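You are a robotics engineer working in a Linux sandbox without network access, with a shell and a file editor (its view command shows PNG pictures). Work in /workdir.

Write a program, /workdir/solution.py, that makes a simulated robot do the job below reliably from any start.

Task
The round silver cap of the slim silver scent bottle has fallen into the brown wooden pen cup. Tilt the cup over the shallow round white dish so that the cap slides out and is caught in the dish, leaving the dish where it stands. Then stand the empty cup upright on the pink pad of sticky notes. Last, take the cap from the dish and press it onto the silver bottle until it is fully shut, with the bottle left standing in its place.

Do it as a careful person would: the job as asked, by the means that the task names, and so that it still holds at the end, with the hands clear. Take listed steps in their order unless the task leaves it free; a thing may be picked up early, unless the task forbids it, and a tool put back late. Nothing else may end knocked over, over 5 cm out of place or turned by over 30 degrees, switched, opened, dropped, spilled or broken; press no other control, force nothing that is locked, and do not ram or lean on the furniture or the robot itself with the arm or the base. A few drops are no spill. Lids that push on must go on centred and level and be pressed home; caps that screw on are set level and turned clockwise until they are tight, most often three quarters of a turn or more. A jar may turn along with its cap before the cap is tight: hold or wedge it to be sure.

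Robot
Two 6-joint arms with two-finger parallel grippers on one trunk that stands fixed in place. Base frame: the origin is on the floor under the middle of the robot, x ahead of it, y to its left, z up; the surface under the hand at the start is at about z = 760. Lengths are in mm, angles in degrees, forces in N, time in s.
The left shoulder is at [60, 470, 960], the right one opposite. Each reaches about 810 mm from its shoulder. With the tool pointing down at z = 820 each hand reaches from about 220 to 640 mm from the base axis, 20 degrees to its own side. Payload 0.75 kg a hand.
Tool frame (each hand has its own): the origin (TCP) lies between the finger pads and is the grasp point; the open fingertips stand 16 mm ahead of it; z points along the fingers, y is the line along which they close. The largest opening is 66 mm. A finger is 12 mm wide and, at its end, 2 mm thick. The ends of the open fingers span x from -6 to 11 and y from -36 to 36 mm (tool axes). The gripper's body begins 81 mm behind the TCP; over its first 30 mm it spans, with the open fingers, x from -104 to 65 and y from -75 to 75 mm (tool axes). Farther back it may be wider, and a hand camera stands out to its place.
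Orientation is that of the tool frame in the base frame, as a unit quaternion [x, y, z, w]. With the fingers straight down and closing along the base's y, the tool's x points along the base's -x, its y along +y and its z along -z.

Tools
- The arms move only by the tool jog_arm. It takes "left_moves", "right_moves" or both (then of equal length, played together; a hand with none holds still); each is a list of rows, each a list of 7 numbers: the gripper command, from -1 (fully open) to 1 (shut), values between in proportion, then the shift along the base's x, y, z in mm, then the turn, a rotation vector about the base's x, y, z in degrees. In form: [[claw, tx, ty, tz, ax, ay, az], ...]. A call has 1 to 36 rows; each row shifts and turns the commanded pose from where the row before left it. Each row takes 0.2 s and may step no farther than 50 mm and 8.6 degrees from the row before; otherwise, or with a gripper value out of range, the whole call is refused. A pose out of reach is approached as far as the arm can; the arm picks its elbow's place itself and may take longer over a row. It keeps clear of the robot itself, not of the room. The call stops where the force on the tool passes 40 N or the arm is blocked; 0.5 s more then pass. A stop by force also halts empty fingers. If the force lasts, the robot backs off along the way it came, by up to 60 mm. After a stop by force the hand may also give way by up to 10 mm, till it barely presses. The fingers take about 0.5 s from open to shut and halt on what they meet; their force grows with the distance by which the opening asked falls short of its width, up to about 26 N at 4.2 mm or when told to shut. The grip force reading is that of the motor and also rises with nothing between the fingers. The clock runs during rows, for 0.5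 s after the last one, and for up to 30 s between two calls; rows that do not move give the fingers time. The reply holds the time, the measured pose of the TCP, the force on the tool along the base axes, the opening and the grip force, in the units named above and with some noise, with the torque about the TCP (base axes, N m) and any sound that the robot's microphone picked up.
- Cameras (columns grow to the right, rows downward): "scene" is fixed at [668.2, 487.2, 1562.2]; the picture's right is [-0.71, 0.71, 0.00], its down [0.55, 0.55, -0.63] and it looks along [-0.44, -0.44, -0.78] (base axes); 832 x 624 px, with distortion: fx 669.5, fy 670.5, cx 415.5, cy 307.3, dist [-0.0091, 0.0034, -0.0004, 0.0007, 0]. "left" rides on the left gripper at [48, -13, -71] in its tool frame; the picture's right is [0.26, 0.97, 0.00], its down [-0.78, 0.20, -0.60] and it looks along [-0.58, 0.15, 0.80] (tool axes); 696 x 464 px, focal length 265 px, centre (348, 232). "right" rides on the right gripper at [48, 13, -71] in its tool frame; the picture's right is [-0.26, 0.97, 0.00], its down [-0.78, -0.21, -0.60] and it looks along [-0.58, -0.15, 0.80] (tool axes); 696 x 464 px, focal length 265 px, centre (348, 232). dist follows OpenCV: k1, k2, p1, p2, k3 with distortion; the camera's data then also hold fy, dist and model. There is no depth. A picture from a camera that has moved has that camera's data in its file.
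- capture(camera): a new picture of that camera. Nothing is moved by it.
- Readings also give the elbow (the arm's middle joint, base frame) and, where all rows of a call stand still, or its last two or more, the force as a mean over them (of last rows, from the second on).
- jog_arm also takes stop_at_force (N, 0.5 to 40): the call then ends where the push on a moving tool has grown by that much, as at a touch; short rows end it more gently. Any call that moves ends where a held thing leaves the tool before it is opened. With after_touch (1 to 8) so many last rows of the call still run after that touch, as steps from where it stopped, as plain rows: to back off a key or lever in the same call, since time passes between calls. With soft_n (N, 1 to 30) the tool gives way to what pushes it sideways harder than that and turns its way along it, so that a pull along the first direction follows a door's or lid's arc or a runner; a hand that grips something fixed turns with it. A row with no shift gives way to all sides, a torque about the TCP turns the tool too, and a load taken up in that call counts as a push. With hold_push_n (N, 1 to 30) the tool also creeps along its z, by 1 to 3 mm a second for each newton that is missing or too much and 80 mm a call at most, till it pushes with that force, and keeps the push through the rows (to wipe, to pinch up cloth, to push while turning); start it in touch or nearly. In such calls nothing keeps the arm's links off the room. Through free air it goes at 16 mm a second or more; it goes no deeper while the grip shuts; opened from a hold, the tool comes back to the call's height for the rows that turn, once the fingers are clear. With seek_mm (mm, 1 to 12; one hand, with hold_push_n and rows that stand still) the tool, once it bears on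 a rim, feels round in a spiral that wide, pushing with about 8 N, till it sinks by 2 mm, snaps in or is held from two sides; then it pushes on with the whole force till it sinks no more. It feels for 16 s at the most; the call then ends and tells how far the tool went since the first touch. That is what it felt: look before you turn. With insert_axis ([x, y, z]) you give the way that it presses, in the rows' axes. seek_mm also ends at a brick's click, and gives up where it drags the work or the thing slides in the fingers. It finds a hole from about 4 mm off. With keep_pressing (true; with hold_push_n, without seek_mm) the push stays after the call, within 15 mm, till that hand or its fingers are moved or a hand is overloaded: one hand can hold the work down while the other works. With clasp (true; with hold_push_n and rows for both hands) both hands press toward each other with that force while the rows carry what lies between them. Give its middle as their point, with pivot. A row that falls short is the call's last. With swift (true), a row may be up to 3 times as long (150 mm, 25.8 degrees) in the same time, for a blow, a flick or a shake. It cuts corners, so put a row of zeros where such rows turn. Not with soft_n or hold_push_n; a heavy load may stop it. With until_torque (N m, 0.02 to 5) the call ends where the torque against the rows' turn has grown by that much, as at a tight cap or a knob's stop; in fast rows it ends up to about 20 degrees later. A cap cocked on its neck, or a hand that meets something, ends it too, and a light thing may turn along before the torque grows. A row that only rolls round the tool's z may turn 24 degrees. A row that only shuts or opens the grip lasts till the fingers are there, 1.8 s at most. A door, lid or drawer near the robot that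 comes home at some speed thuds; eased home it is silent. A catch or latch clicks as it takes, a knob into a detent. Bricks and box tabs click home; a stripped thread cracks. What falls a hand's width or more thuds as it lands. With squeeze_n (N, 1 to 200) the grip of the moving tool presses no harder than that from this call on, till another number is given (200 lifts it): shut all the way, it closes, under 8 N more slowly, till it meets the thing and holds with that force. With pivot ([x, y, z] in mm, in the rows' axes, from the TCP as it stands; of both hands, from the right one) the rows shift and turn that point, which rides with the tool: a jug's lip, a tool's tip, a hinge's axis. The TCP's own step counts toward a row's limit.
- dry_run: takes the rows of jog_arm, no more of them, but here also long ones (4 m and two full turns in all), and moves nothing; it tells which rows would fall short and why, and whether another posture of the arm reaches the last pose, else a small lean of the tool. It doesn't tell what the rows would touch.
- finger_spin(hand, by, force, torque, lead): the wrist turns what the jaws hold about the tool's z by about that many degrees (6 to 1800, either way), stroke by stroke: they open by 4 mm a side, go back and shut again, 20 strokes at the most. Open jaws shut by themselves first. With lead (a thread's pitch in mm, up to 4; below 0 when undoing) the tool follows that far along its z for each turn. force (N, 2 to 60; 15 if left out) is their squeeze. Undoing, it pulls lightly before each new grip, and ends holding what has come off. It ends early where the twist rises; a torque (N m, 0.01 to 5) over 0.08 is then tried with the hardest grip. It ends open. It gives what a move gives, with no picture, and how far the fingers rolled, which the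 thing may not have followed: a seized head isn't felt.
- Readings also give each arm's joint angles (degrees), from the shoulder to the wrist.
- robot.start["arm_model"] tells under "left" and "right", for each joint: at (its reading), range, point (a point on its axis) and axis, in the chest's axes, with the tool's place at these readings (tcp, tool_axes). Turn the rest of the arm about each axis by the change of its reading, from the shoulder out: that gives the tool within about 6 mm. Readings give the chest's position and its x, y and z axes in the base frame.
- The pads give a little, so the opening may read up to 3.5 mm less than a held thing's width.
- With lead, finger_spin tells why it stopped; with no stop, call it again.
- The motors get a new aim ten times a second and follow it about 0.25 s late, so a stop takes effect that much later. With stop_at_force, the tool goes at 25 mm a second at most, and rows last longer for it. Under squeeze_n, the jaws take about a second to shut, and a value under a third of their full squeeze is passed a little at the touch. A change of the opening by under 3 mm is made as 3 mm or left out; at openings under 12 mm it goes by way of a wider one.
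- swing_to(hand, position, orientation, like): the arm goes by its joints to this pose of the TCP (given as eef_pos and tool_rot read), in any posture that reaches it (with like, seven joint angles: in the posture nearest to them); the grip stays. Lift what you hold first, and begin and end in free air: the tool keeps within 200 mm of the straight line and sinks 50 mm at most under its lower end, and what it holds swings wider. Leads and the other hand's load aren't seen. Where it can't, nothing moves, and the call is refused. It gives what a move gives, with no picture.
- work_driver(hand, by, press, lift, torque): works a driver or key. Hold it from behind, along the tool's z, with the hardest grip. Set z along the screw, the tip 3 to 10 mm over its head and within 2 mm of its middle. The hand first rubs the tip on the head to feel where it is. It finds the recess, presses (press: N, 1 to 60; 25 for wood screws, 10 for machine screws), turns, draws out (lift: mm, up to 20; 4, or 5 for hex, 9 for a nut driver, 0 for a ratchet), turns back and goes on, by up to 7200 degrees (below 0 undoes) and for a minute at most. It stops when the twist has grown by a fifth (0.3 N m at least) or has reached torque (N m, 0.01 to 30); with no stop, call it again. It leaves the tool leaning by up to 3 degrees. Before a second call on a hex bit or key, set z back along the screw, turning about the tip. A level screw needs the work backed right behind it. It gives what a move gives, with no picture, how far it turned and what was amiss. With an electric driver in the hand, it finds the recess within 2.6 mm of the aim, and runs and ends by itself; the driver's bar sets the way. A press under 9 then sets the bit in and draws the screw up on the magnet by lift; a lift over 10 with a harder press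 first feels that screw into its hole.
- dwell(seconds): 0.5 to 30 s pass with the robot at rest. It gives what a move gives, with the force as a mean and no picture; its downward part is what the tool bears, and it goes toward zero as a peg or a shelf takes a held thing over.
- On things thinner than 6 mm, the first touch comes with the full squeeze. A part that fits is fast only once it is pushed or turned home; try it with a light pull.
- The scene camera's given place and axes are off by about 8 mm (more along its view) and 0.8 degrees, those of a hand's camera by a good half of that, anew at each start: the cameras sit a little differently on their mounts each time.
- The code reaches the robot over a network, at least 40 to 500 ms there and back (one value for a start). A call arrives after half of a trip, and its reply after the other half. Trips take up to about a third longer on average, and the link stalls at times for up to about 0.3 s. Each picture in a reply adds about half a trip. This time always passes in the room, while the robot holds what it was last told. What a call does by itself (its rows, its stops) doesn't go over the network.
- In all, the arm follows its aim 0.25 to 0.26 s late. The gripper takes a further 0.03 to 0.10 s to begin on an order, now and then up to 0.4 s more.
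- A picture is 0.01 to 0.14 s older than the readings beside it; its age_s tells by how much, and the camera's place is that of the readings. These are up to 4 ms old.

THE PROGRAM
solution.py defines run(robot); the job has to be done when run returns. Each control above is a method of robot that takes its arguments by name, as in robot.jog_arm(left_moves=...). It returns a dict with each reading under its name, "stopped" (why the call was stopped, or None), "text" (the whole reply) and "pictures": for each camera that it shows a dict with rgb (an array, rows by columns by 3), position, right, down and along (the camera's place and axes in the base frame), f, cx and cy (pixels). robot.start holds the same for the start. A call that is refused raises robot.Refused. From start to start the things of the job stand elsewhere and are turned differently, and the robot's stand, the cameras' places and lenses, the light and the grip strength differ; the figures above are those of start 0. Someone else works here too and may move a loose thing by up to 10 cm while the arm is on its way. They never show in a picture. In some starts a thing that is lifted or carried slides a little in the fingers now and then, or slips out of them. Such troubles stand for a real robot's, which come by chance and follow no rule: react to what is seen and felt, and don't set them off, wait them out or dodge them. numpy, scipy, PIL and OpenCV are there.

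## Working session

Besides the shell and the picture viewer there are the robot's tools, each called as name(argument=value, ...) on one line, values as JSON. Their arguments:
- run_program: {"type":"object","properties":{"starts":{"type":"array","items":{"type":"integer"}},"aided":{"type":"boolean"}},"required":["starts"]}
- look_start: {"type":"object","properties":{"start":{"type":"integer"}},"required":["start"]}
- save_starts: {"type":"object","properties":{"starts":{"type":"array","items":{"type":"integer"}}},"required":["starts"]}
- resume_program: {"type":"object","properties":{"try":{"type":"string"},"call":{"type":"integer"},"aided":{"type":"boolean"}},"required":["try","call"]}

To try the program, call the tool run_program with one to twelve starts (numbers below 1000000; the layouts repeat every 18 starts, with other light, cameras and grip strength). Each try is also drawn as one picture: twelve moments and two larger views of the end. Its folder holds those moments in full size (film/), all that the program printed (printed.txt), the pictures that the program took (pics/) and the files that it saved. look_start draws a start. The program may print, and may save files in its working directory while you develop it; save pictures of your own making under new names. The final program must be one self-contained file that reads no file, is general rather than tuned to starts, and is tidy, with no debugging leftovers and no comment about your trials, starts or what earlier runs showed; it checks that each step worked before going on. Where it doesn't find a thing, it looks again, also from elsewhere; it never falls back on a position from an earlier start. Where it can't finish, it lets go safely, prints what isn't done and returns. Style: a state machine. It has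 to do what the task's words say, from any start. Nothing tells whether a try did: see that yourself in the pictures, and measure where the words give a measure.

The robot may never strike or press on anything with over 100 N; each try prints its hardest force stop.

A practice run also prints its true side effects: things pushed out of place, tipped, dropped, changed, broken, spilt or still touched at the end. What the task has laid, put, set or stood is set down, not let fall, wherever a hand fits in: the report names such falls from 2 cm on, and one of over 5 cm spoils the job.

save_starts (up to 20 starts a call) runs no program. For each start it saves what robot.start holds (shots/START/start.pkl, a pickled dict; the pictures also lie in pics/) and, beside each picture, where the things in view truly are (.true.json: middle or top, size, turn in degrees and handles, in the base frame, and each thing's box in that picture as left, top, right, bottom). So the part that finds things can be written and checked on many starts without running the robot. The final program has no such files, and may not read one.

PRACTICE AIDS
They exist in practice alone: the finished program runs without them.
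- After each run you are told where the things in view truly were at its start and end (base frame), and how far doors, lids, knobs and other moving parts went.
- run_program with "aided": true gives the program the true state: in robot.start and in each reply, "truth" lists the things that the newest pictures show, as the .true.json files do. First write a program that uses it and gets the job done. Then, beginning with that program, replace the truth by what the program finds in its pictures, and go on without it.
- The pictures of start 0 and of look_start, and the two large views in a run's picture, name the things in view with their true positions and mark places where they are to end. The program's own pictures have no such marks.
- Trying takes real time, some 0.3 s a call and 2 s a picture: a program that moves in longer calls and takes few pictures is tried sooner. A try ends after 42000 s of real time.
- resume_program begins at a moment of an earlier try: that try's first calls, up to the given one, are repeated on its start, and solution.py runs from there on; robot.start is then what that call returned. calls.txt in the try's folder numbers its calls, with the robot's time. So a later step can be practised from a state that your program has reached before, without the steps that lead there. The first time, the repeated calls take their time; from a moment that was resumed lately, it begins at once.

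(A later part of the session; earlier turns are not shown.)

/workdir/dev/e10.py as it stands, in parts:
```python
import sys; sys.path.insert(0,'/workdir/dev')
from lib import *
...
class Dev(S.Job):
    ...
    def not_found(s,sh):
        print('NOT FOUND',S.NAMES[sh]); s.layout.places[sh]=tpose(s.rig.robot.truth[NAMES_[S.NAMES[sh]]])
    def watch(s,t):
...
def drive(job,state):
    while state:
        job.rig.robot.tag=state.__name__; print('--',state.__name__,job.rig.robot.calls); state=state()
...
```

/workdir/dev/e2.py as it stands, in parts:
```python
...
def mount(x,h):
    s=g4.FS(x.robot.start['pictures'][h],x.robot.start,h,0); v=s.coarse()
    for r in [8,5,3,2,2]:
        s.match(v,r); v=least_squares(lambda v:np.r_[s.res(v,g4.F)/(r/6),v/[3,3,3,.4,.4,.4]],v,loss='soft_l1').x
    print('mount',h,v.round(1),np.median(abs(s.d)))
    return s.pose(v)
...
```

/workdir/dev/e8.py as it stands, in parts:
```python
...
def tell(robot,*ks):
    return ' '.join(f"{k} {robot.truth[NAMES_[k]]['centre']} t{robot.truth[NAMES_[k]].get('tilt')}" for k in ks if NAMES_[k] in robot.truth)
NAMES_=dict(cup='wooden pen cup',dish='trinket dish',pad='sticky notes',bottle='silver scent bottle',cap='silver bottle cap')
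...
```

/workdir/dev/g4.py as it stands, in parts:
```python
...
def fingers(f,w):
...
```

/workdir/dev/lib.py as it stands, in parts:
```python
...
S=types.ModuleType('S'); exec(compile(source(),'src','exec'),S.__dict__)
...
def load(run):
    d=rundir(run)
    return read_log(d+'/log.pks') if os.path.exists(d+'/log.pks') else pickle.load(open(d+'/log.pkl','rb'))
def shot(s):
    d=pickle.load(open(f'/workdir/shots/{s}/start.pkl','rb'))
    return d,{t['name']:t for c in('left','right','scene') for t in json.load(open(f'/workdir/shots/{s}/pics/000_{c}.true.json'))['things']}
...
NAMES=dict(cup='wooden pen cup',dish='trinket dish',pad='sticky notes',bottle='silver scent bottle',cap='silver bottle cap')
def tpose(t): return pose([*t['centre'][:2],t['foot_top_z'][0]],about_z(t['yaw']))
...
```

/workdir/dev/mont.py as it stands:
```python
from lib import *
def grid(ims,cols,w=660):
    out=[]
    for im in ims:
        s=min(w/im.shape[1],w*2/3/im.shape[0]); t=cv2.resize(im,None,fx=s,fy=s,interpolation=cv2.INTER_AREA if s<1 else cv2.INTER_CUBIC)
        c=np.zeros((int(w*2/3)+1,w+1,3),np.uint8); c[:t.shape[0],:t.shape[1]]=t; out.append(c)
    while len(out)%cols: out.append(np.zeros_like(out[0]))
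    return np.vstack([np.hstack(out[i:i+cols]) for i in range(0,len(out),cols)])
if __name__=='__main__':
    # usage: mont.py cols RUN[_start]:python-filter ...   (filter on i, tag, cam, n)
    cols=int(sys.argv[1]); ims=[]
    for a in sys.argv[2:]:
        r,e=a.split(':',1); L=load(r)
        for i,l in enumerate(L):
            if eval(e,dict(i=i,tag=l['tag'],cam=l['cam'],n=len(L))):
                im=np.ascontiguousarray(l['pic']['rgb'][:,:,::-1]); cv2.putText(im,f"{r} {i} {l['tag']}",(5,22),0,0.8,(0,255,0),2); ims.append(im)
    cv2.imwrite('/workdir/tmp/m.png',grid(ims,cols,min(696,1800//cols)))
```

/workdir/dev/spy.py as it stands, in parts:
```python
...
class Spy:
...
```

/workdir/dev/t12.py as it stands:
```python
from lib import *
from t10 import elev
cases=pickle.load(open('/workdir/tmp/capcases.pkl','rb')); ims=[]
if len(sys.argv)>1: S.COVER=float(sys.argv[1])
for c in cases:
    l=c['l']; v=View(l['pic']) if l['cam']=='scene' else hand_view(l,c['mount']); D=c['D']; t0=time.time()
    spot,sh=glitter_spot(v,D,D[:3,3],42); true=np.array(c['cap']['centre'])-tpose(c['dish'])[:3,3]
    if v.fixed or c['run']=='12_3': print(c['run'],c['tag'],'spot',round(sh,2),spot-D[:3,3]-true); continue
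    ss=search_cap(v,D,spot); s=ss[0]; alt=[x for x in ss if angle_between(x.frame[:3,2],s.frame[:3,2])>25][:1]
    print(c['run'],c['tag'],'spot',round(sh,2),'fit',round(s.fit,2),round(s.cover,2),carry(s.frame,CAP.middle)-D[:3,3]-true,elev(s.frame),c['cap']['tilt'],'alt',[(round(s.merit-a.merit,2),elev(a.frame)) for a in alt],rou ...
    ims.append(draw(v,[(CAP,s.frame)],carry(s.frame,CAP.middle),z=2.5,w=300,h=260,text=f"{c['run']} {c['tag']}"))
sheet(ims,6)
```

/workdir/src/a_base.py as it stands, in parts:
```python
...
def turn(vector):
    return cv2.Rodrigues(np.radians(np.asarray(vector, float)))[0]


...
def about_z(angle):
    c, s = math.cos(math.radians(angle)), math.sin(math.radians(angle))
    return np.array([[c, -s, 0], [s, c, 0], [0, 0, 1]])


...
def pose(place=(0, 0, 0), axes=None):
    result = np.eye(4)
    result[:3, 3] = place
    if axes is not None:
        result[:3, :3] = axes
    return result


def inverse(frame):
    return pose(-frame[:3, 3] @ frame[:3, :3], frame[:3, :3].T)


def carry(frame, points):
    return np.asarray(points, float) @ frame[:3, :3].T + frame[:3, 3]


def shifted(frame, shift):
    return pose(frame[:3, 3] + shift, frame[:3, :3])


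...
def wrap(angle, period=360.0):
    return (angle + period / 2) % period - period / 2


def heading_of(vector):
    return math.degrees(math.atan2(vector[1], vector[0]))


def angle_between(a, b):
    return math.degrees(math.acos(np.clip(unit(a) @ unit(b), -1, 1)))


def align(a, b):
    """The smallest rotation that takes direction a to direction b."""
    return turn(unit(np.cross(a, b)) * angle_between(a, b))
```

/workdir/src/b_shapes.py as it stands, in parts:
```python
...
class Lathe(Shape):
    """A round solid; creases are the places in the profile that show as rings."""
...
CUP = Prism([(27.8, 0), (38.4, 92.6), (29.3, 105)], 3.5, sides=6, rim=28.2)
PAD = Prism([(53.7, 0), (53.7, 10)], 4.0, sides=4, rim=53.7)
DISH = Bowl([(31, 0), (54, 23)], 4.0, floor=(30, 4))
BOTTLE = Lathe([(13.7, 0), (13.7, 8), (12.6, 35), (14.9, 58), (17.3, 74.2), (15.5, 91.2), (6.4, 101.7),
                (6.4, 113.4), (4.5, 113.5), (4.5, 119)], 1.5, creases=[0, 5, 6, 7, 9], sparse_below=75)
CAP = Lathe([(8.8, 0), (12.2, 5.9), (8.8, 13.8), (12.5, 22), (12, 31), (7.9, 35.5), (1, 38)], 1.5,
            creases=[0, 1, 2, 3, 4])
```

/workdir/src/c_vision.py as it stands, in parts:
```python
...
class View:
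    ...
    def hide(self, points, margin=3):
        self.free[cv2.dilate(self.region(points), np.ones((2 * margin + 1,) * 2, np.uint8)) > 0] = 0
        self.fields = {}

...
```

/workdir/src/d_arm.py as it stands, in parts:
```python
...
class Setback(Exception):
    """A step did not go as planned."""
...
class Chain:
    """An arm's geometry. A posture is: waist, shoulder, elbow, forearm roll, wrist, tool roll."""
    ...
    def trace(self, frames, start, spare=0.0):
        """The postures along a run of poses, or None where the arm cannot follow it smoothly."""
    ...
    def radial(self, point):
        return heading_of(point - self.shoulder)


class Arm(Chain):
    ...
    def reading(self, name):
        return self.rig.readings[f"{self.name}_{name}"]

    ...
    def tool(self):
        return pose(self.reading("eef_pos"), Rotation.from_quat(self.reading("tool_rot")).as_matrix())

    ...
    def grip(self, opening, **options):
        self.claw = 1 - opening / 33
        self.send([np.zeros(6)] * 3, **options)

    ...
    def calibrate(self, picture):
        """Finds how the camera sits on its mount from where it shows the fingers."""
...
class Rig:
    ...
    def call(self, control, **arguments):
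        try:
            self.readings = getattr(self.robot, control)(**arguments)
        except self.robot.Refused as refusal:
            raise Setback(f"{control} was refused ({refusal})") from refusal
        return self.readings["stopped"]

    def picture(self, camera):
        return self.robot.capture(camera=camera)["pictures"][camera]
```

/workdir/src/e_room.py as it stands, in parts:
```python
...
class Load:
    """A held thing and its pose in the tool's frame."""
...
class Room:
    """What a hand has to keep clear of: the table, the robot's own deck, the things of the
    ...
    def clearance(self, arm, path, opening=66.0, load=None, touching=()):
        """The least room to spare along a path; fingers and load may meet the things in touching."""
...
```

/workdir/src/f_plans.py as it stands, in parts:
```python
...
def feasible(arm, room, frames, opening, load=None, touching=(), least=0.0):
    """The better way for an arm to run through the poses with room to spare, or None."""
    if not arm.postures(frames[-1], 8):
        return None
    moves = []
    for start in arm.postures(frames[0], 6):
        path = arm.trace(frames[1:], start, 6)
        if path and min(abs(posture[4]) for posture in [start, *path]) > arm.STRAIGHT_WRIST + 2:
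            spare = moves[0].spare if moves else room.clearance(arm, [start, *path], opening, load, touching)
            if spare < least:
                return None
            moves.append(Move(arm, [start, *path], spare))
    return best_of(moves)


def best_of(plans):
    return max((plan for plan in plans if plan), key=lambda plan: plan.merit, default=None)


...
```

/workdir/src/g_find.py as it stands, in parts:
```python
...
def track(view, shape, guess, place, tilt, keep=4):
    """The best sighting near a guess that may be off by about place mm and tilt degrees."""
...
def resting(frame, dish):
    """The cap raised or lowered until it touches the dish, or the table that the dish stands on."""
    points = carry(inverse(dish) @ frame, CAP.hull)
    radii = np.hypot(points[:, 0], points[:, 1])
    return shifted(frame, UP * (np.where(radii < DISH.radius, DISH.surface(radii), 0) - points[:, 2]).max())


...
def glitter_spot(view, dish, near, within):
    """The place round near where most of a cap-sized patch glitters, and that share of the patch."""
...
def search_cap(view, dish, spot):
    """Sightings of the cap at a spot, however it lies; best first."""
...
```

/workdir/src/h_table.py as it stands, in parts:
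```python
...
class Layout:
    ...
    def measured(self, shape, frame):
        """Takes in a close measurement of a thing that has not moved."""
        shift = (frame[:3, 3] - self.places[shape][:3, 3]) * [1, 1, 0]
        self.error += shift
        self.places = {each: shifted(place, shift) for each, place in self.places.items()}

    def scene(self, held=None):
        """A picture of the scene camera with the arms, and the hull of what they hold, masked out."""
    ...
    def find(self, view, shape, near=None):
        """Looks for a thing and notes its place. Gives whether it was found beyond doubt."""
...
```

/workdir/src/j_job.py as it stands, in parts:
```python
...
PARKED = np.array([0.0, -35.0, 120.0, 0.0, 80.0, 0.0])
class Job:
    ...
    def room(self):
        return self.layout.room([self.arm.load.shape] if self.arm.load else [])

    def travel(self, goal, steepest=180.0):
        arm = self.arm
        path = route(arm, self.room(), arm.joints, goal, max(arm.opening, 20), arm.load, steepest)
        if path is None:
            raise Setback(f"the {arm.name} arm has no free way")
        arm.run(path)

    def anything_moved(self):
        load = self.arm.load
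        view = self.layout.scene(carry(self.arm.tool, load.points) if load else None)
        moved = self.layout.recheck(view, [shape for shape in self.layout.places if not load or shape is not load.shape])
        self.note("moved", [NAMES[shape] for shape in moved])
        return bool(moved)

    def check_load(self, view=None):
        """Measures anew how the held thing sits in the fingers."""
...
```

View /workdir/tmp/m.png

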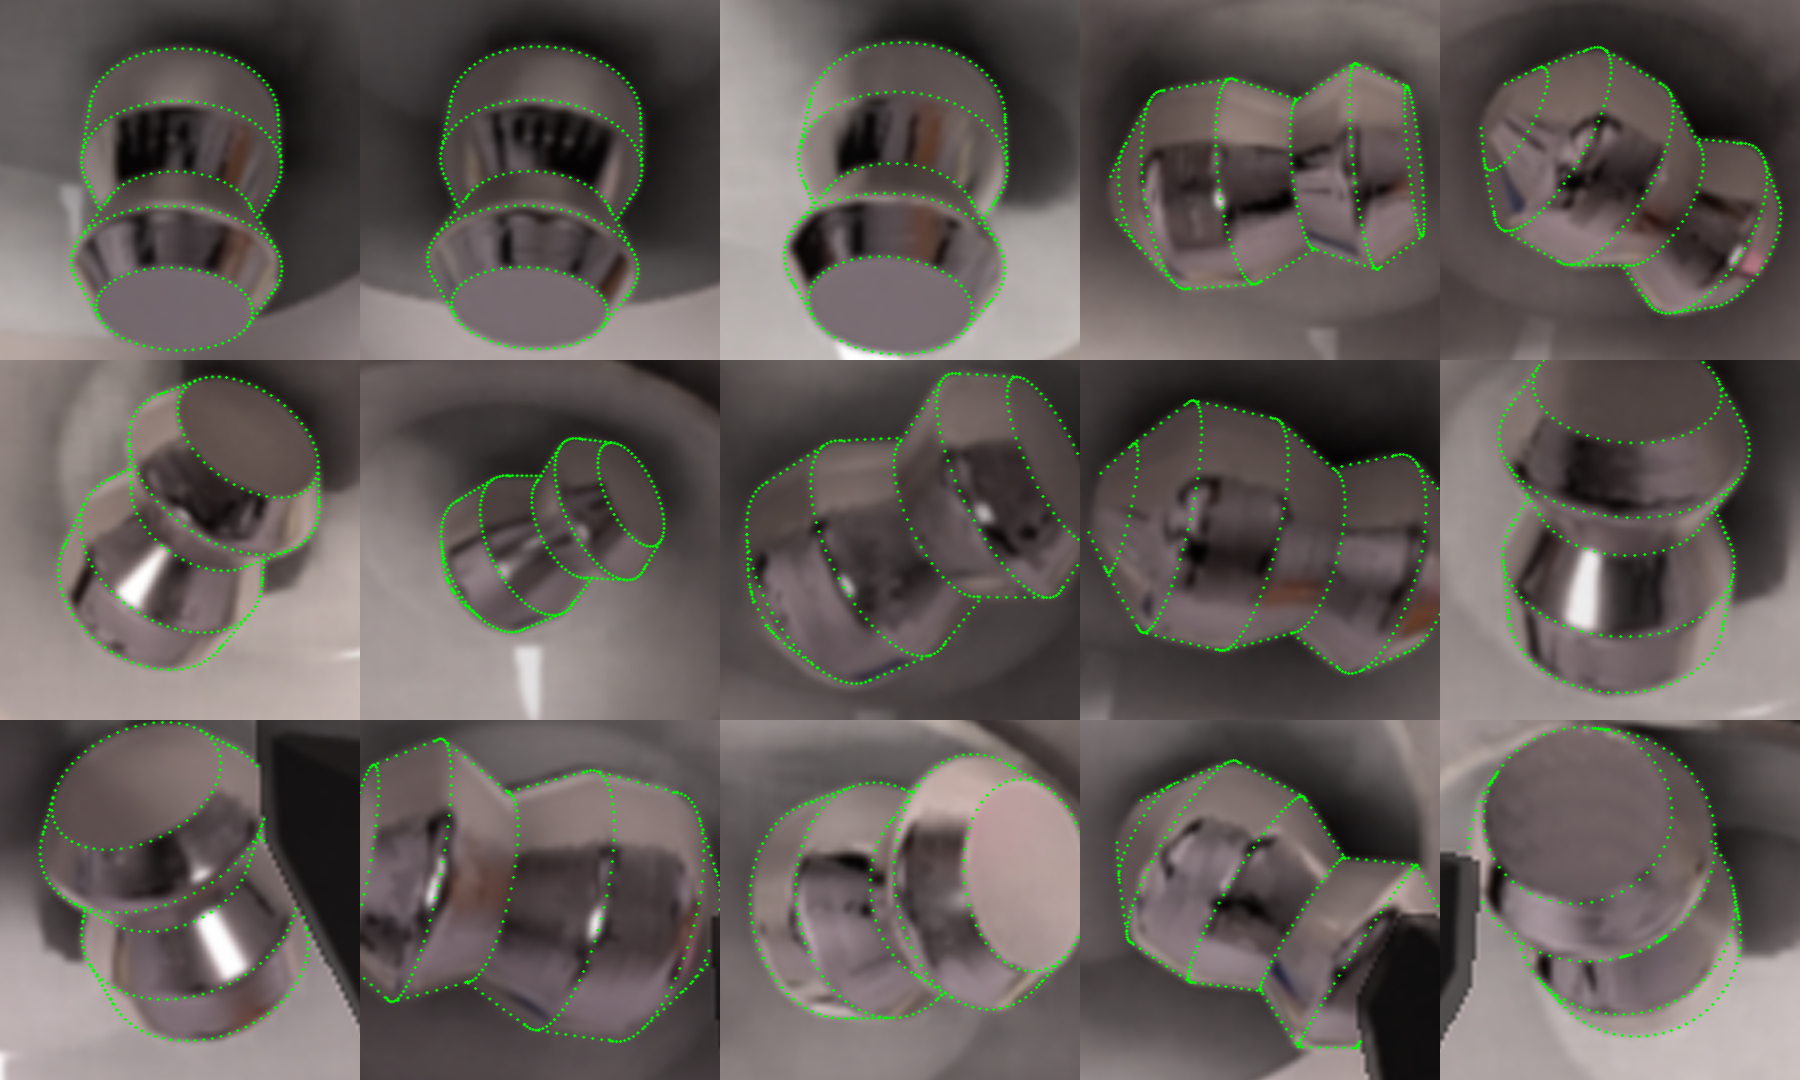

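```bash
cd /workdir; python3 - <<'EOF'
s=open('src/b_shapes.py').read()
i=s.index('CAP = Lathe')
s=s[:i]+'''CAP = Lathe([(9.3, 0), (12.9, 5.9), (9.5, 13.7), (13.2, 21.9), (12.95, 31.3), (7.2, 36.4), (2, 38.8)], 1.5,
            creases=[0, 1, 2, 3, 4, 5])


'''
open('src/b_shapes.py','w').write(s)
s=open('src/f_plans.py').read()
s=s.rstrip('\n')+'''


def cap_hold(heading, pitch, roll, depth=8.0):
    """The tool's pose in the frame of the cap that it holds."""
    axes = aim(heading, pitch, roll)
    return pose(UP * 24 - axes @ [3, 0, depth], axes)


def cap_approach(grasp):
    return [shifted(grasp, -grasp[:3, 2] * back) for back in (60, 35, 18, 8, 0)]


def cap_grasps(arm, room, cap, pitch, roll):
    """Grasps from which the upright cap would be held at this pitch and roll of the tool."""
    for heading in range(0, 360, 10):
        if (cap @ cap_hold(heading, pitch, roll))[2, 2] > -0.55:
            continue
        for opening, depth, cost in ((42, 8, 0), (35, 8, 2), (35, 11, 5)):
            grasp = cap @ cap_hold(heading, pitch, roll, depth)
            move = feasible(arm, room, cap_approach(grasp), opening, least=-0.5)
            if move:
                move.opening = opening
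                move.merit -= cost + 12 * abs(grasp[2, 1])
                yield move
                break


def on_bottle(load, bottle, heading, height):
    """The tool's pose, of the given heading, at which the held cap is in line with the bottle."""
    axes = align(load.frame[:3, 2], bottle[:3, 2])
    axes = turn(bottle[:3, 2] * wrap(heading - heading_of(axes[:, 1]) + 90)) @ axes
    return pose(carry(bottle, UP * height) - axes @ load.frame[:3, 3], axes)


def cap_fitting(arm, room, load, bottle):
    """How to bring the held cap down on the bottle and draw the hand away."""
    moves = []
    for heading in arm.radial(bottle[:3, 3]) + np.arange(0, 360, 12):
        frames = [on_bottle(load, bottle, heading, height) for height in (BOTTLE.height + 25, BOTTLE.height, SEAT - 8)]
        move = feasible(arm, room, frames, 40, touching=[BOTTLE], least=3)
        away = move and arm.trace(cap_approach(move.end)[::-1], move.path[-1], 4)
        if away and room.clearance(arm, away, touching=[BOTTLE]) > 0:
            move.heading = heading
            moves.append(move)
    return best_of(moves)


def cap_plan(arm, room, cap, bottle):
    """The best grasp of the cap from which it can be pressed onto the bottle."""
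    plans = []
    for (pitch, roll), cost in CAP_HOLDS.items():
        grasp = best_of(cap_grasps(arm, room, cap, pitch, roll))
        fitting = grasp and cap_fitting(arm, room, Load(CAP, inverse(grasp.end) @ cap), bottle)
        if fitting:
            grasp.merit += fitting.merit - cost
            grasp.info, grasp.fitting = (pitch, roll), fitting
            plans.append(grasp)
    return best_of(plans)


SEAT = 102.0
CAP_HOLDS = {(-8, 0): 8, (0, 0): 4, (12, 0): 2, (25, 0): 0, (40, 0): 0, (55, 0): 3, (0, 180): 8, (12, 180): 8}


'''
open('src/f_plans.py','w').write(s)
EOF
cat > dev/t14.py <<'EOF'
from lib import *
arms=[Chain('left'),Chain('right')]
for a in arms: a.STRAIGHT_WRIST=8
SH=dict(cup=CUP,dish=DISH,pad=PAD,bottle=BOTTLE)
def world(s):
    st,tr=shot(s); W={SH[k]:tpose(tr[NAMES[k]]) for k in SH}; W[CUP]=shifted(W[PAD],UP*10); return W
if __name__=='__main__':
  rng=np.random.default_rng(0)
  for s in map(int,sys.argv[1:]):
    W=world(s); room=Room(W); D=W[DISH]; out=[]; t=time.time()
    for h,p in [(h,0) for h in range(0,360,30)]+[(0,-90)]:
        ax=aim(h,p); cap=resting(pose(D[:3,3]+[*rng.uniform(-12,12,2),0]-ax@CAP.middle,ax),D)
        ps=[cap_plan(a,room,cap,W[BOTTLE]) for a in arms]
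        out.append(' '.join(f"{a.name[0]}{p.info[0]}{'o' if p.info[1] else 'u'}:{p.merit:.0f}" for a,p in zip(arms,ps) if p) or '--')
    print(s,' | '.join(out),round((time.time()-t)/13,1))
EOF
(python3 dev/t14.py 0 1 2 3 4 5 6 7 8 > tmp/a.txt &  python3 dev/t14.py 9 10 11 12 13 14 15 16 17 > tmp/b.txt; wait); cat tmp/a.txt tmp/b.txt
```

```text
0 l12o:31 | l0u:42 | l12u:46 | l25u:50 | l25u:43 | l25u:49 | l25u:47 | l12u:45 r25u:42 | l-8u:38 | l12u:45 | l0u:40 | l-8u:32 | l40u:56 r55u:44 0.3
1 l12o:32 | l0u:41 | l12u:50 | l25u:48 | l40u:43 | l12u:42 | l25u:50 | l25u:50 | l12u:50 | l12u:50 | l12u:50 | l0u:48 | l40u:57 r40u:49 0.3
2 -- | l0u:26 | l12u:31 | l40u:41 | l25u:39 | l25u:39 | l25u:39 | l12u:31 | l0u:26 | l0u:26 | -- | -- | l40u:48 r40u:49 0.1
3 -- | -- | -- | r-8u:22 | r0u:30 | r12u:36 | r40u:41 | r25u:41 | r40u:41 | r25u:44 | r0u:29 | r-8u:26 | r40u:52 0.2
4 r0u:47 | r0u:43 | r0u:43 | r0u:47 | r12u:48 | r12u:48 | r25u:49 | r25u:45 | r12o:44 | r25u:48 | r25u:49 | r12u:47 | r40u:56 0.3
5 r0u:47 | r0u:47 | r0u:48 | r12u:45 | r12u:48 | r25u:49 | r25u:51 | r25u:46 | r25u:43 | r25u:51 | r25u:48 | r0u:48 | r40u:57 0.3
6 -- | l0u:33 | l25u:41 | l25u:43 r-8u:20 | l12o:35 r0u:29 | l25u:43 r0u:29 | l40u:43 r40u:44 | l25u:37 r25u:44 | l0u:34 r25u:38 | l0u:33 r12u:37 | l0u:33 r25u:38 | r0u:29 | l40u:50 r40u:52 0.3
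7 l12u:48 | l12u:46 | l25u:47 | l12u:48 | l25u:40 | l25u:43 | l12u:48 | l25u:44 | l12u:47 | l12u:46 | l12u:46 | l12u:47 | l40u:55 r40u:48 0.3
8 -- | l-8u:28 | l12u:37 | l25u:43 | l25u:45 | l25u:40 | l40u:43 | l12u:36 | l0u:34 | l-8u:28 | l-8u:27 | -- | l40u:52 0.2
9 r0u:45 | l12u:29 r0u:46 | l12u:35 r0u:43 | l12u:37 r0u:45 | l25u:24 r0u:42 | l12u:36 r25u:47 | l12u:33 r25u:47 | l12u:29 r25u:49 | r12o:42 | r25u:50 | r25u:44 | r12u:45 | r40u:56 0.4
10 -- | l12o:30 | l12u:41 | l25u:47 | l12u:48 | l12o:40 | l25u:50 | l25u:48 | l12u:46 | l12u:46 | l0u:45 | l-8u:33 | l40u:56 0.3
11 r12u:41 | r12u:45 | r0u:42 | r12u:46 | r25u:47 | r25u:49 | r25u:51 | r25u:44 | r12o:44 | r12o:42 | r25u:49 | r0u:43 | r40u:56 0.3
12 -- | -- | l25u:31 | l25u:39 r-8u:23 | l25u:34 r0u:30 | l25u:40 r0u:31 | l40u:38 r40u:39 | l12u:28 r25u:41 | r40u:40 | r12u:37 | r0u:30 | r0u:32 | l40u:48 r40u:51 0.2
13 l12u:47 r0u:30 | l12u:45 | l25u:46 | l40u:48 r-8u:23 | l12o:40 r0u:30 | l25u:47 r0u:30 | l25u:47 r25u:37 | l12u:44 r25u:42 | l12u:47 | l12u:43 r25u:42 | l12u:44 r25u:38 | l12u:45 r0u:30 | l40u:55 r55u:52 0.4
14 -- | l12o:26 | l0u:39 | l25u:43 | l25u:43 | l25u:41 | l25u:43 | l25u:41 | l12u:37 | l0u:40 | l0u:37 | l-8u:28 | l40u:52 r40u:42 0.2
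15 -- | -- | l12u:34 | l25u:42 | l40u:39 r0u:30 | l25u:43 r0u:30 | l40u:42 r40u:43 | l12u:34 r25u:43 | l-8u:22 r12o:30 | l-8u:22 r25u:38 | r0u:29 | -- | l40u:50 r55u:49 0.2
16 l12u:41 r0u:36 | l12u:40 r-8u:31 | l25u:42 | l25u:45 r-8u:27 | l12o:38 r0u:36 | l25u:45 r12u:38 | l25u:44 r25u:45 | l12u:39 r25u:41 | l12u:40 r12o:38 | l0u:40 r25u:48 | l0u:41 r25u:46 | l0u:41 r12u:37 | l40u:53 r40u:52 0.3
17 -- | l-8u:21 | l25u:31 | l25u:38 r-8u:26 | l40u:36 r0u:30 | l25u:39 r0u:29 | l40u:32 r25u:44 | l0u:26 r12u:41 | l-8u:20 | r25u:46 | r12u:34 | r-8u:22 | l40u:48 r40u:51 0.2
```

```bash
cd /workdir; python3 - <<'EOF'
s=open('src/j_job.py').read()
s=s.rstrip('\n')+'''

    def use(self, arm):
        if arm is not self.arm:
            self.travel(PARKED)
            self.arm = arm

    def find_cap(self):
        layout = self.layout
        look = best_of(overlook(arm, layout.room(), layout[DISH][:3, 3], self.arm) for arm in self.rig.arms)
        if not look:
            raise Setback("no hand can look into the dish")
        self.use(look.arm)
        self.travel(look.path[0])
        view = self.arm.look()
        seen = track(view, DISH, layout[DISH], 10, 2)
        if seen.fit < GOOD_FIT[DISH]:
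            raise Setback("the dish is not where it was")
        dish = pose(seen.frame[:3, 3], align(UP, seen.frame[:3, 2]))
        spot, glitter = glitter_spot(view, dish, dish[:3, 3], 42)
        if glitter < 0.65:
            raise Setback("the cap is not in the dish")
        cap = search_cap(view, dish, spot)[0]
        layout.measured(DISH, dish)
        level = pose(layout[DISH][:3, 3])
        self.cap = resting(level @ inverse(dish) @ cap.frame, level)
        self.note("cap", round(cap.fit, 2), round(cap.cover, 2), carry(self.cap, CAP.middle), self.cap[:3, 2],
                  self.cap[2, 3] - (level @ inverse(dish) @ cap.frame)[2, 3])
        return self.reach_cap

    def reach_cap(self):
        room = self.layout.room()
        self.plan = best_of(cap_plan(arm, room, self.cap, self.layout[BOTTLE]) for arm in self.rig.arms)
        if not self.plan:
            raise Setback("no plan")
        self.note("plan", self.plan.arm.name, self.plan.info, self.plan.opening, self.plan.path[-1], self.plan.fitting.path[-1])
        self.use(self.plan.arm)
        self.travel(self.plan.path[0])
        self.arm.grip(self.plan.opening)
        return self.take_cap

    def take_cap(self):
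        arm, cap = self.arm, self.cap
        held = inverse(self.plan.end) @ cap
        for step, doubt in ((1, 10), (2, 3), (3, 2), (4, 2)):
            seen = track(arm.look(), CAP, cap, doubt, 3)
            self.note("cap", round(seen.fit, 2), round(seen.share, 2), carry(seen.frame, CAP.middle), seen.frame[:3, 2])
            if seen.fit < GOOD_FIT[CAP] - 0.1:
                raise Setback("the cap is not where it was")
            cap = pose(seen.frame[:3, 3], align(cap[:3, 2], seen.frame[:3, 2]) @ cap[:3, :3])
            arm.move(cap_approach(cap @ inverse(held))[step], 6, within=1.5 if step > 1 else 3)
        self.watch("at")
        arm.grip(0)
        self.note("grip", arm.opening, arm.reading("grip_force"))
        if not 18 < arm.opening < 30:
            raise Setback("the fingers missed the cap")
        arm.load = Load(CAP, held)
        arm.move(shifted(arm.tool, UP * 35), 8)
        self.check_load()
        return self.reach_bottle

    def reach_bottle(self):
        self.plan = cap_fitting(self.arm, self.room(), self.arm.load, self.layout[BOTTLE])
        if not self.plan:
            raise Setback("the cap cannot be brought onto the bottle")
        self.travel(self.plan.path[0])
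        return self.fit_cap


'''
open('src/j_job.py','w').write(s)
s=open('src/f_plans.py').read()
s=s.replace('''def cap_hold(''','''def overlook(arm, room, place, preferred):
    """A pose from which the hand's camera looks down on a place, past the fingers."""
    moves = []
    for swing, pitch in itertools.product((0, -25, 25), (85, 72, 58, 45)):
        axes = aim(arm.radial(place) + swing, pitch)
        move = feasible(arm, room, [pose(place + UP * 20 - axes @ [-32, 0, 70], axes)], 66, least=5)
        if move:
            move.merit += 0.15 * pitch + 6 * (arm is preferred)
            moves.append(move)
    return best_of(moves)


def cap_hold(''')
s=s.replace("arm.trace(frames[1:], start, 6)\n        if path and","arm.trace(frames[1:], start, 6)\n        if path is not None and")
open('src/f_plans.py','w').write(s)
s=open('src/j_job.py').read()
s=s.replace("view = self.layout.scene(carry(self.arm.tool, load.points) if load else None)","view = self.layout.scene(carry(self.arm.tool, load.points) if load else None)")
open('src/j_job.py','w').write(s)
EOF
cat > dev/e11.py <<'EOF'
import sys; sys.path.insert(0,'/workdir/dev')
from lib import *
from e8 import tell,NAMES_
from e10 import drive
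import traceback
class Dev(S.Job):
    def note(s,*w): print(s.rig.robot.calls,*w,'|',tell(s.rig.robot,*{'cup':['cup'],'cap':['cap'],'load':['cap'],'bottle':['cap','bottle']}.get(w[0],[])))
    def watch(s,t): s.rig.robot.tag=str(t); s.arm.look(); s.note('cap',t)
    def resumed(s):
        s.rig.call('dwell',seconds=.5); r=s.rig.robot
        for a in s.rig.arms: print('mount',a.calibrate(s.rig.picture(a.name)),a.mount[:3,3])
        v=s.layout.scene()
        for sh in(DISH,BOTTLE):
            if not s.layout.find(v,sh): print('NOT FOUND'); s.layout.places[sh]=tpose(r.truth[NAMES_[S.NAMES[sh]]])
        for sh in(CUP,PAD): s.layout.places[sh]=tpose(r.truth[NAMES_[S.NAMES[sh]]])
        return s.find_cap
    def measure(s,doubt):
        a=s.arm; v=a.look(); c=track(v,CAP,a.tool@a.load.frame,2,3); a.load=Load(CAP,inverse(a.tool)@c.frame)
        v.hide(carry(c.frame,CAP.hull),2); b=track(v,BOTTLE,s.bottle,doubt,2); s.bottle=b.frame
        rel=carry(inverse(b.frame),c.frame[:3,3]); hd=about_z(heading_of(b.frame[:3,0]))
        T=s.rig.robot.truth; tr=np.array(T[NAMES_['cap']]['centre'])-T[NAMES_['bottle']]['centre']+[0,0,59-19]
        mid=hd@carry(inverse(b.frame),carry(c.frame,UP*19))-UP*19
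        s.note('bottle',round(c.fit,2),round(b.fit,2),round(b.share,2),'base',hd@rel,'mid',mid,'true',tr,'lean',round(angle_between(c.frame[:3,2],b.frame[:3,2]),1),'F',a.reading('force'))
    def fit_cap(s):
        a=s.arm; s.bottle=s.layout[BOTTLE]; print('heading',s.plan.heading,a.joints)
        for h,doubt in((135,12),(126,3),(123,2),(123,2),(119,2),(116,2),(113,2),(110,2),(107,2),(104,2),(101,2)):
            s.measure(doubt)
            a.move(on_bottle(a.load,s.bottle,s.plan.heading,h),5,within=.8 if h>120 else None)
        s.measure(2); s.rig.picture('scene')
def run(robot):
    so=sys.stdout; sys.stdout=open('dbg.txt','w',buffering=1)
    try:
        job=Dev(Spy(robot)); job.out=so; drive(job,job.resumed)
    except Exception: traceback.print_exc(file=sys.stdout); print(traceback.format_exc()[-200:],file=so)
    finally: sys.stdout=so
EOF
cp dev/e11.py solution.py; cd dev; python3 -c "import e11"; python3 t12.py | cut -c1-130 | grep -v clear
```

```text
14_1 cap 0 75 110 spot 0.97 fit 0.75 1.01 [ 0.77 -0.19 -2.63] (-75, 179) 180 alt [(0.23, (-45, 94))] 0.5
14_1 cap 0 75 50 spot 0.96 fit 0.87 0.87 [-0.96  0.81 -1.42] (-91, 178) 180 alt [(0.36, (-32, 66))] 0.5
14_1 cap 50 75 50 spot 0.96 fit 0.93 0.9 [-1.23  0.4  -1.39] (-113, 178) 180 alt [(0.38, (8, 69))] 0.5
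14_1 cap -50 75 50 spot 0.93 fit 0.88 0.8 [-0.97  1.52 -0.94] (-50, 177) 180 alt [(0.41, (-78, 68))] 0.6
14_2 cap 0 75 110 spot 0.96 fit 0.6 1.07 [-2.71  1.39  1.11] (-107, 91) 90 alt [(0.15, (-137, 64))] 0.5
14_2 cap 0 75 50 spot 0.93 fit 0.62 0.93 [-3.05  0.37  0.23] (-108, 90) 90 alt [(0.22, (-134, 64))] 0.5
14_2 cap 50 75 50 spot 0.92 fit 0.73 0.93 [-1.96 -0.86 -0.13] (-107, 91) 90 alt [(0.28, (73, 89))] 0.5
14_2 cap -50 75 50 spot 0.94 fit 0.72 0.86 [-0.64  0.83  0.29] (-107, 92) 90 alt [(0.38, (75, 86))] 0.5
14_6 cap 0 75 110 spot 0.94 fit 0.76 0.93 [-0.14 -0.74 -0.93] (-90, 90) 90 alt [(0.42, (-61, 95))] 0.5
14_6 cap 0 75 50 spot 0.87 fit 0.75 0.82 [-0.29 -0.21 -0.35] (-90, 89) 90 alt [(0.41, (31, 116))] 0.5
14_6 cap 50 75 50 spot 0.82 fit 0.65 0.71 [-1.63 -1.34  1.19] (-92, 87) 90 alt [(0.13, (-61, 115))] 0.5
14_6 cap -50 75 50 spot 0.89 fit 0.76 0.71 [ 0.42 -0.6  -1.17] (-91, 88) 90 alt [(0.42, (-103, 115))] 0.6
14_11 cap 0 75 110 spot 0.96 fit 0.75 0.91 [ 0.15 -1.24  0.08] (54, 90) 90 alt [(0.24, (28, 173))] 0.5
14_11 cap 0 75 50 spot 0.92 fit 0.72 0.72 [-0.56 -0.88  0.31] (54, 91) 90 alt [(0.36, (74, 116))] 0.5
14_11 cap -50 75 50 spot 0.88 fit 0.74 0.8 [-0.5   0.32  0.36] (54, 90) 90 alt [(0.41, (34, 110))] 0.5
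12_0 cap 0 75 130 spot 0.96 fit 0.82 0.88 [-0.28  0.62  1.15] (-85, 121) 119 alt [(0.35, (-58, 56))] 0.5
12_0 cap 0 75 60 spot 0.92 fit 0.85 0.66 [-0.25 -0.98  0.18] (-84, 120) 119 alt [(0.46, (45, 114))] 0.6
12_0 cap 50 75 60 spot 0.9 fit 0.62 0.83 [-0.94 -2.45  0.68] (-85, 120) 119 alt [(0.16, (62, 114))] 0.6
12_0 cap -50 75 60 spot 0.83 fit 0.93 0.5 [1.78 1.4  1.41] (-86, 121) 119 alt [(0.49, (90, 61))] 0.5
12_0 cap 0 60 60 spot 0.9 fit 0.95 0.58 [-0.03 -0.97 -0.11] (-84, 122) 119 alt [(0.45, (-44, 118))] 0.6
12_3 cap 0 75 130 spot 0.46 [ 97.  81. -84.]
12_3 cap 0 75 60 spot 0.4 [ 27.  43. -84.]
12_3 cap 50 75 60 spot 0.19 [ 59.  25. -84.]
12_3 cap -50 75 60 spot 0.36 [ 99.  55. -84.]
12_3 cap 0 60 60 spot 0.25 [ 19.  55. -84.]
```

resume_program(try="014_start6", call=64, aided=true)

```text
start 6: the program ran to its end; ended at 182 s after 56 calls; force stops 0; side effects: chrome scent/cap is still touched; chrome scent is still touched; picture: runs/015_start6/film.png
truly, at the start (base frame, mm): wooden pen cup middle [398.0, 193.0, 812.0], turned -29.0 degrees; trinket dish middle [425.0, 26.0, 772.0], turned 64.0 degrees; sticky notes middle [454.0, 423.0, 765.0], turned -52.0 degrees; silver scent bottle middle [404.0, -135.0, 819.0], turned -45.0 degrees; silver bottle cap middle [398.0, 193.0, 787.0], turned -29.0 degrees
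truly, at the end (base frame, mm): wooden pen cup middle [456.0, 422.0, 822.0], turned 22.0 degrees; trinket dish middle [425.0, 26.0, 772.0], turned 64.0 degrees; sticky notes middle [454.0, 423.0, 765.0], turned -52.0 degrees; silver scent bottle middle [405.0, -135.0, 819.0], turned -45.0 degrees; silver bottle cap middle [394.0, -140.0, 897.0], turned -79.0 degrees; teaspoon middle [590.0, -320.0, 767.0], turned -78.0 degrees; mug middle [695.0, -280.0, 807.0], turned -80.0 degrees; mug middle [765.0, -180.0, 807.0], turned -125.0 degrees
truly, parts that move: dial turns from 0 (shut) to 355 (open) degrees: 0 at the start, 0 to 0 on the way, 0 at the end
```

```bash
cd /workdir; cut -c1-260 $(ls -d runs/* | tail -1)/dbg.txt
```

```text
-- resumed 0
mount 1.273382944004762 [-5.66 -0.08  6.11]
mount 1.3282860032391672 [-1.74  1.65  3.9 ]
-- find_cap 4
6 cap 0.75 0.82 [418.43  36.96 780.78] [-0.01 -1.   -0.  ] 0.9794011676037826 | cap [420.0, 38.0, 780.0] t90
-- reach_cap 6
6 plan left (0, 0) 42 [ 51.02  55.6   52.09  -0.39  72.1  -39.27] [ 60.66  53.07  81.7    0.   -44.77  -0.  ] | 
-- take_cap 8
9 cap 0.56 1.0 [417.4  34.9 784.1] [-0.02 -1.    0.02] | cap [420.0, 38.0, 780.0] t90
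12 cap 0.8 1.0 [417.81  35.26 783.76] [-0.02 -1.    0.02] | cap [420.0, 38.0, 780.0] t90
15 cap 0.83 1.0 [418.31  35.76 783.33] [-0.02 -1.    0.03] | cap [420.0, 38.0, 780.0] t90
17 cap 0.81 1.0 [418.57  36.   782.67] [-0.02 -1.    0.03] | cap [420.0, 38.0, 780.0] t90
19 cap at | cap [420.0, 38.0, 780.0] t90
20 grip 23.3 23.8 | 
22 load 0.82 0.71 (array([-0.31, -0.25, -1.44]), array([-0.02,  3.99, -0.32])) 23.3 | cap [418.0, 38.0, 808.0] t95
-- reach_bottle 22
-- fit_cap 25
heading -60.65649560736741 [ 60.85  47.64  83.32   0.72 -45.95  -1.01]
26 bottle 0.82 0.0 0.0 base [ -2.54   2.33 152.99] mid [ -1.29   0.39 152.85] true [-12.  -9. 149.] lean 7.0 F [3.5, -4.2, 4.7] | cap [392.0, -144.0, 928.0] t7 bottle [404.0, -135.0, 819.0] t0
30 bottle 0.71 0.17 0.27 base [  0.01   1.35 135.33] mid [ -0.2    1.64 135.33] true [-11. -10. 132.] lean 1.1 F [-9.1, 15.8, 7.7] | cap [393.0, -145.0, 911.0] t2 bottle [404.0, -135.0, 819.0] t0
32 bottle 0.71 0.12 0.41 base [ -0.78  -0.22 127.68] mid [ -0.98  -0.36 127.68] true [-11. -11. 123.] lean 0.7 F [-8.1, 16.4, 7.5] | cap [393.0, -146.0, 902.0] t1 bottle [404.0, -135.0, 819.0] t0
35 bottle 0.68 0.11 0.46 base [ -0.79  -0.96 121.42] mid [ -0.41  -1.09 121.42] true [-11. -11. 118.] lean 1.2 F [-8.5, 11.5, 8.2] | cap [393.0, -146.0, 897.0] t1 bottle [404.0, -135.0, 819.0] t0
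41 bottle 0.63 0.13 0.45 base [  0.52  -1.23 121.3 ] mid [  0.83  -1.37 121.29] true [-11.  -9. 119.] lean 1.0 F [3.3, -5.4, 2.7] | cap [393.0, -144.0, 898.0] t2 bottle [404.0, -135.0, 819.0] t0
43 bottle 0.66 0.08 0.43 base [ -0.29  -1.69 124.01] mid [ -0.5   -2.33 124.  ] true [-12.  -9. 120.] lean 2.0 F [0.5, -2.5, 4.7] | cap [392.0, -144.0, 899.0] t2 bottle [404.0, -135.0, 819.0] t0
45 bottle 0.69 0.14 0.43 base [ -0.6   -0.12 123.45] mid [ -0.82   0.47 123.44] true [-11.  -7. 118.] lean 1.9 F [-8.1, 12.7, 11.4] | cap [393.0, -142.0, 897.0] t4 bottle [404.0, -135.0, 819.0] t1
47 bottle 0.65 0.23 0.43 base [ -0.65  -2.93 123.18] mid [ -1.03  -3.35 123.17] true [-11.  -8. 118.] lean 1.7 F [-8.9, 12.2, 12.3] | cap [393.0, -144.0, 897.0] t3 bottle [404.0, -136.0, 819.0] t1
49 bottle 0.71 0.14 0.49 base [ -0.8   -2.33 121.71] mid [ -0.89  -3.33 121.68] true [-11.  -7. 118.] lean 3.0 F [-6.6, 9.3, 18.2] | cap [393.0, -142.0, 897.0] t0 bottle [404.0, -135.0, 819.0] t0
51 bottle 0.7 0.09 0.53 base [ -0.49  -2.71 122.51] mid [ -0.17  -3.6  122.49] true [-10.  -7. 118.] lean 2.8 F [-6.7, 8.8, 23.9] | cap [394.0, -142.0, 897.0] t1 bottle [404.0, -135.0, 819.0] t0
53 bottle 0.26 0.06 0.54 base [ -3.59  -2.25 110.23] mid [ -3.51  -2.63 110.23] true [-11.  -6. 118.] lean 1.2 F [-8.1, 12.6, 28.3] | cap [393.0, -141.0, 897.0] t3 bottle [404.0, -135.0, 819.0] t0
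55 bottle 0.23 0.06 0.52 base [ -4.52  -0.46 108.96] mid [ -4.67  -0.3  108.96] true [-12.  -5. 118.] lean 0.6 F [-9.4, 12.4, 30.8] | cap [393.0, -140.0, 897.0] t3 bottle [405.0, -135.0, 819.0] t0
```

```bash
cd /workdir; python3 dev/mont.py 3 "15:tag=='at' and cam=='left' or (tag=='fit_cap' and i in(n-13,n-12,n-11,n-1))"
```

```text
(no output)
```

View /workdir/tmp/m.png

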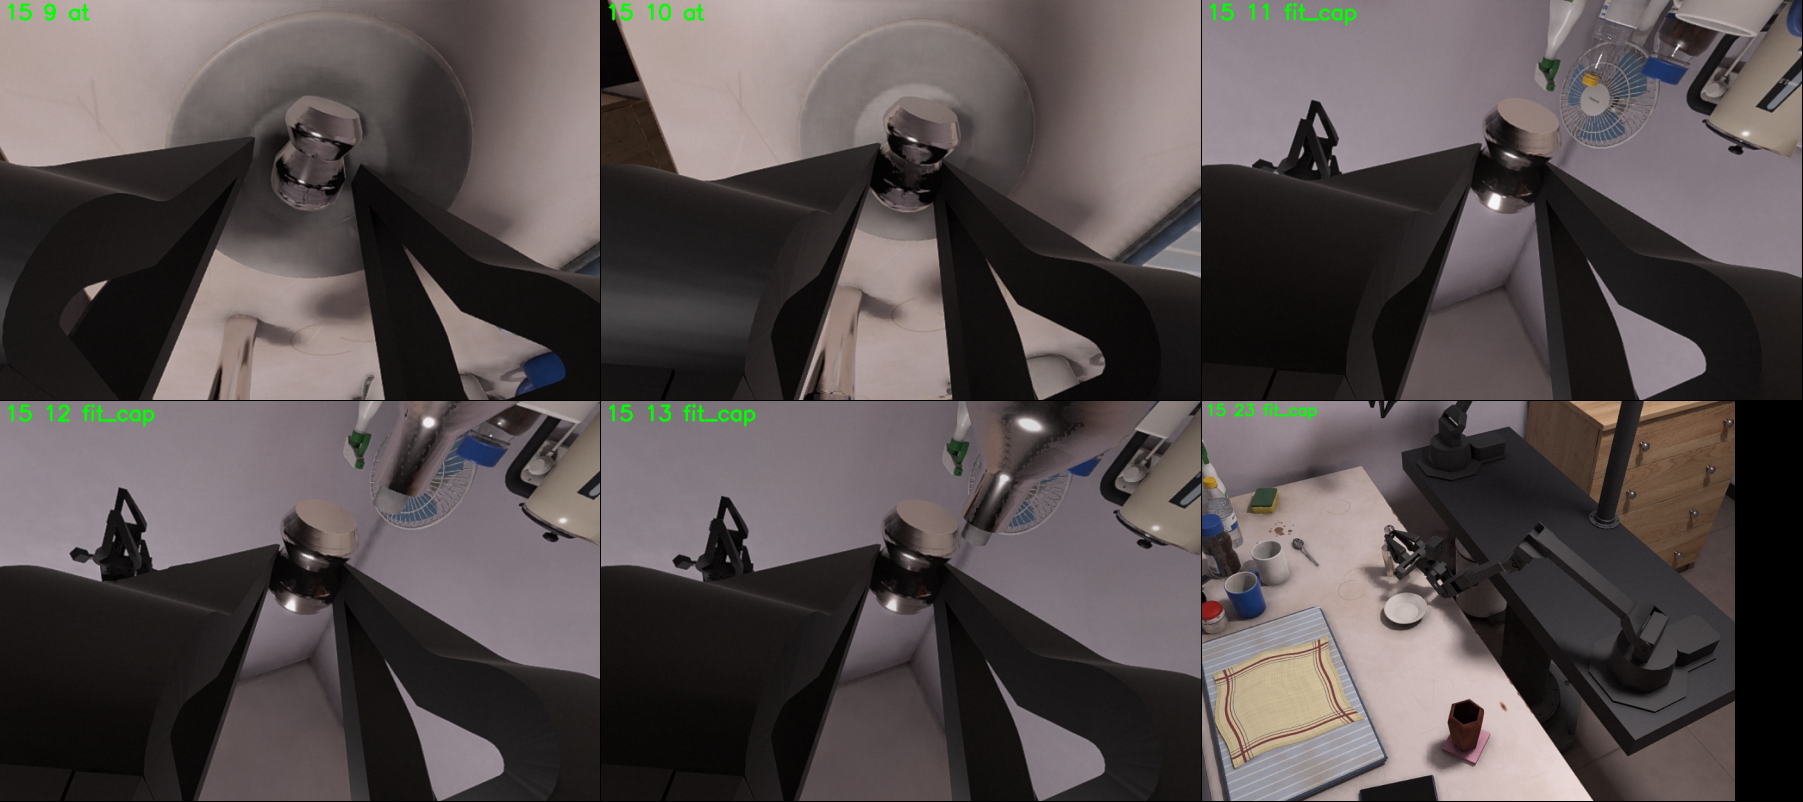

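```bash
cd /workdir; python3 - <<'EOF'
s=open('src/f_plans.py').read()
old=s[s.index('        frames = [on_bottle('):s.index('        away = move and arm.trace(cap_approach')]
new='''        frames = cap_descent(arm, load, bottle, heading) + [on_bottle(load, bottle, heading, SEAT - 8)]
        move = feasible(arm, room, frames, 40, touching=[BOTTLE], least=3)
'''
s=s.replace(old,new)
s=s.replace('''def cap_fitting(''','''def cap_descent(arm, load, bottle, heading):
    """Poses from beside the bottle, where the camera sees it past the cap, to just over its nozzle."""
    over = on_bottle(load, bottle, heading, BOTTLE.height + 12)
    beside = pose(carry(bottle, UP * 95) - over[:3, :3] @ [15, 30 * arm.sign, 85], over[:3, :3])
    nearer = shifted(over, (beside - over)[:3, 3] * [0.45, 0.45, 0])
    return [beside, nearer, over]


def cap_fitting(''')
open('src/f_plans.py','w').write(s)
s=open('dev/e11.py').read()
old=s[s.index('        for h,doubt in'):s.index('def run(')]
new='''        s.measure(15); a.move(cap_descent(a,a.load,s.bottle,s.plan.heading)[1],8,within=2)
        s.measure(3); a.move(cap_descent(a,a.load,s.bottle,s.plan.heading)[2],8,within=1.5)
        for h in(124,123,123,119,116,113,110,107,104,101,98):
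            s.measure(2)
            a.move(on_bottle(a.load,s.bottle,s.plan.heading,h),5,within=.8 if h>120 else None)
        s.measure(2); s.rig.picture('scene')
'''
s=s.replace(old,new).replace("s.bottle=b.frame\n","s.bottle=b.frame if b.fit>.4 else s.bottle\n")
open('dev/e11.py','w').write(s)
EOF
cp dev/e11.py solution.py; cd dev; python3 -c "import e11"
```

```text
(no output)
```

resume_program(try="014_start6", call=64, aided=true)

```text
start 6: the program ran to its end; ended at 193 s after 68 calls; force stops 0; side effects: chrome scent/cap tipped; chrome scent/cap is still touched; picture: runs/016_start6/film.png
truly, at the start (base frame, mm): wooden pen cup middle [398.0, 193.0, 812.0], turned -29.0 degrees; trinket dish middle [425.0, 26.0, 772.0], turned 64.0 degrees; sticky notes middle [454.0, 423.0, 765.0], turned -52.0 degrees; silver scent bottle middle [404.0, -135.0, 819.0], turned -45.0 degrees; silver bottle cap middle [398.0, 193.0, 787.0], turned -29.0 degrees
truly, at the end (base frame, mm): wooden pen cup middle [456.0, 422.0, 822.0], turned 22.0 degrees; trinket dish middle [425.0, 26.0, 772.0], turned 64.0 degrees; sticky notes middle [454.0, 423.0, 765.0], turned -52.0 degrees; silver scent bottle middle [400.0, -126.0, 820.0], turned -44.0 degrees; silver bottle cap middle [410.0, -142.0, 875.0], turned -88.0 degrees; teaspoon middle [590.0, -320.0, 767.0], turned -78.0 degrees; mug middle [695.0, -280.0, 807.0], turned -80.0 degrees; mug middle [765.0, -180.0, 807.0], turned -125.0 degrees
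truly, parts that move: dial turns from 0 (shut) to 355 (open) degrees: 0 at the start, 0 to 0 on the way, 0 at the end
```

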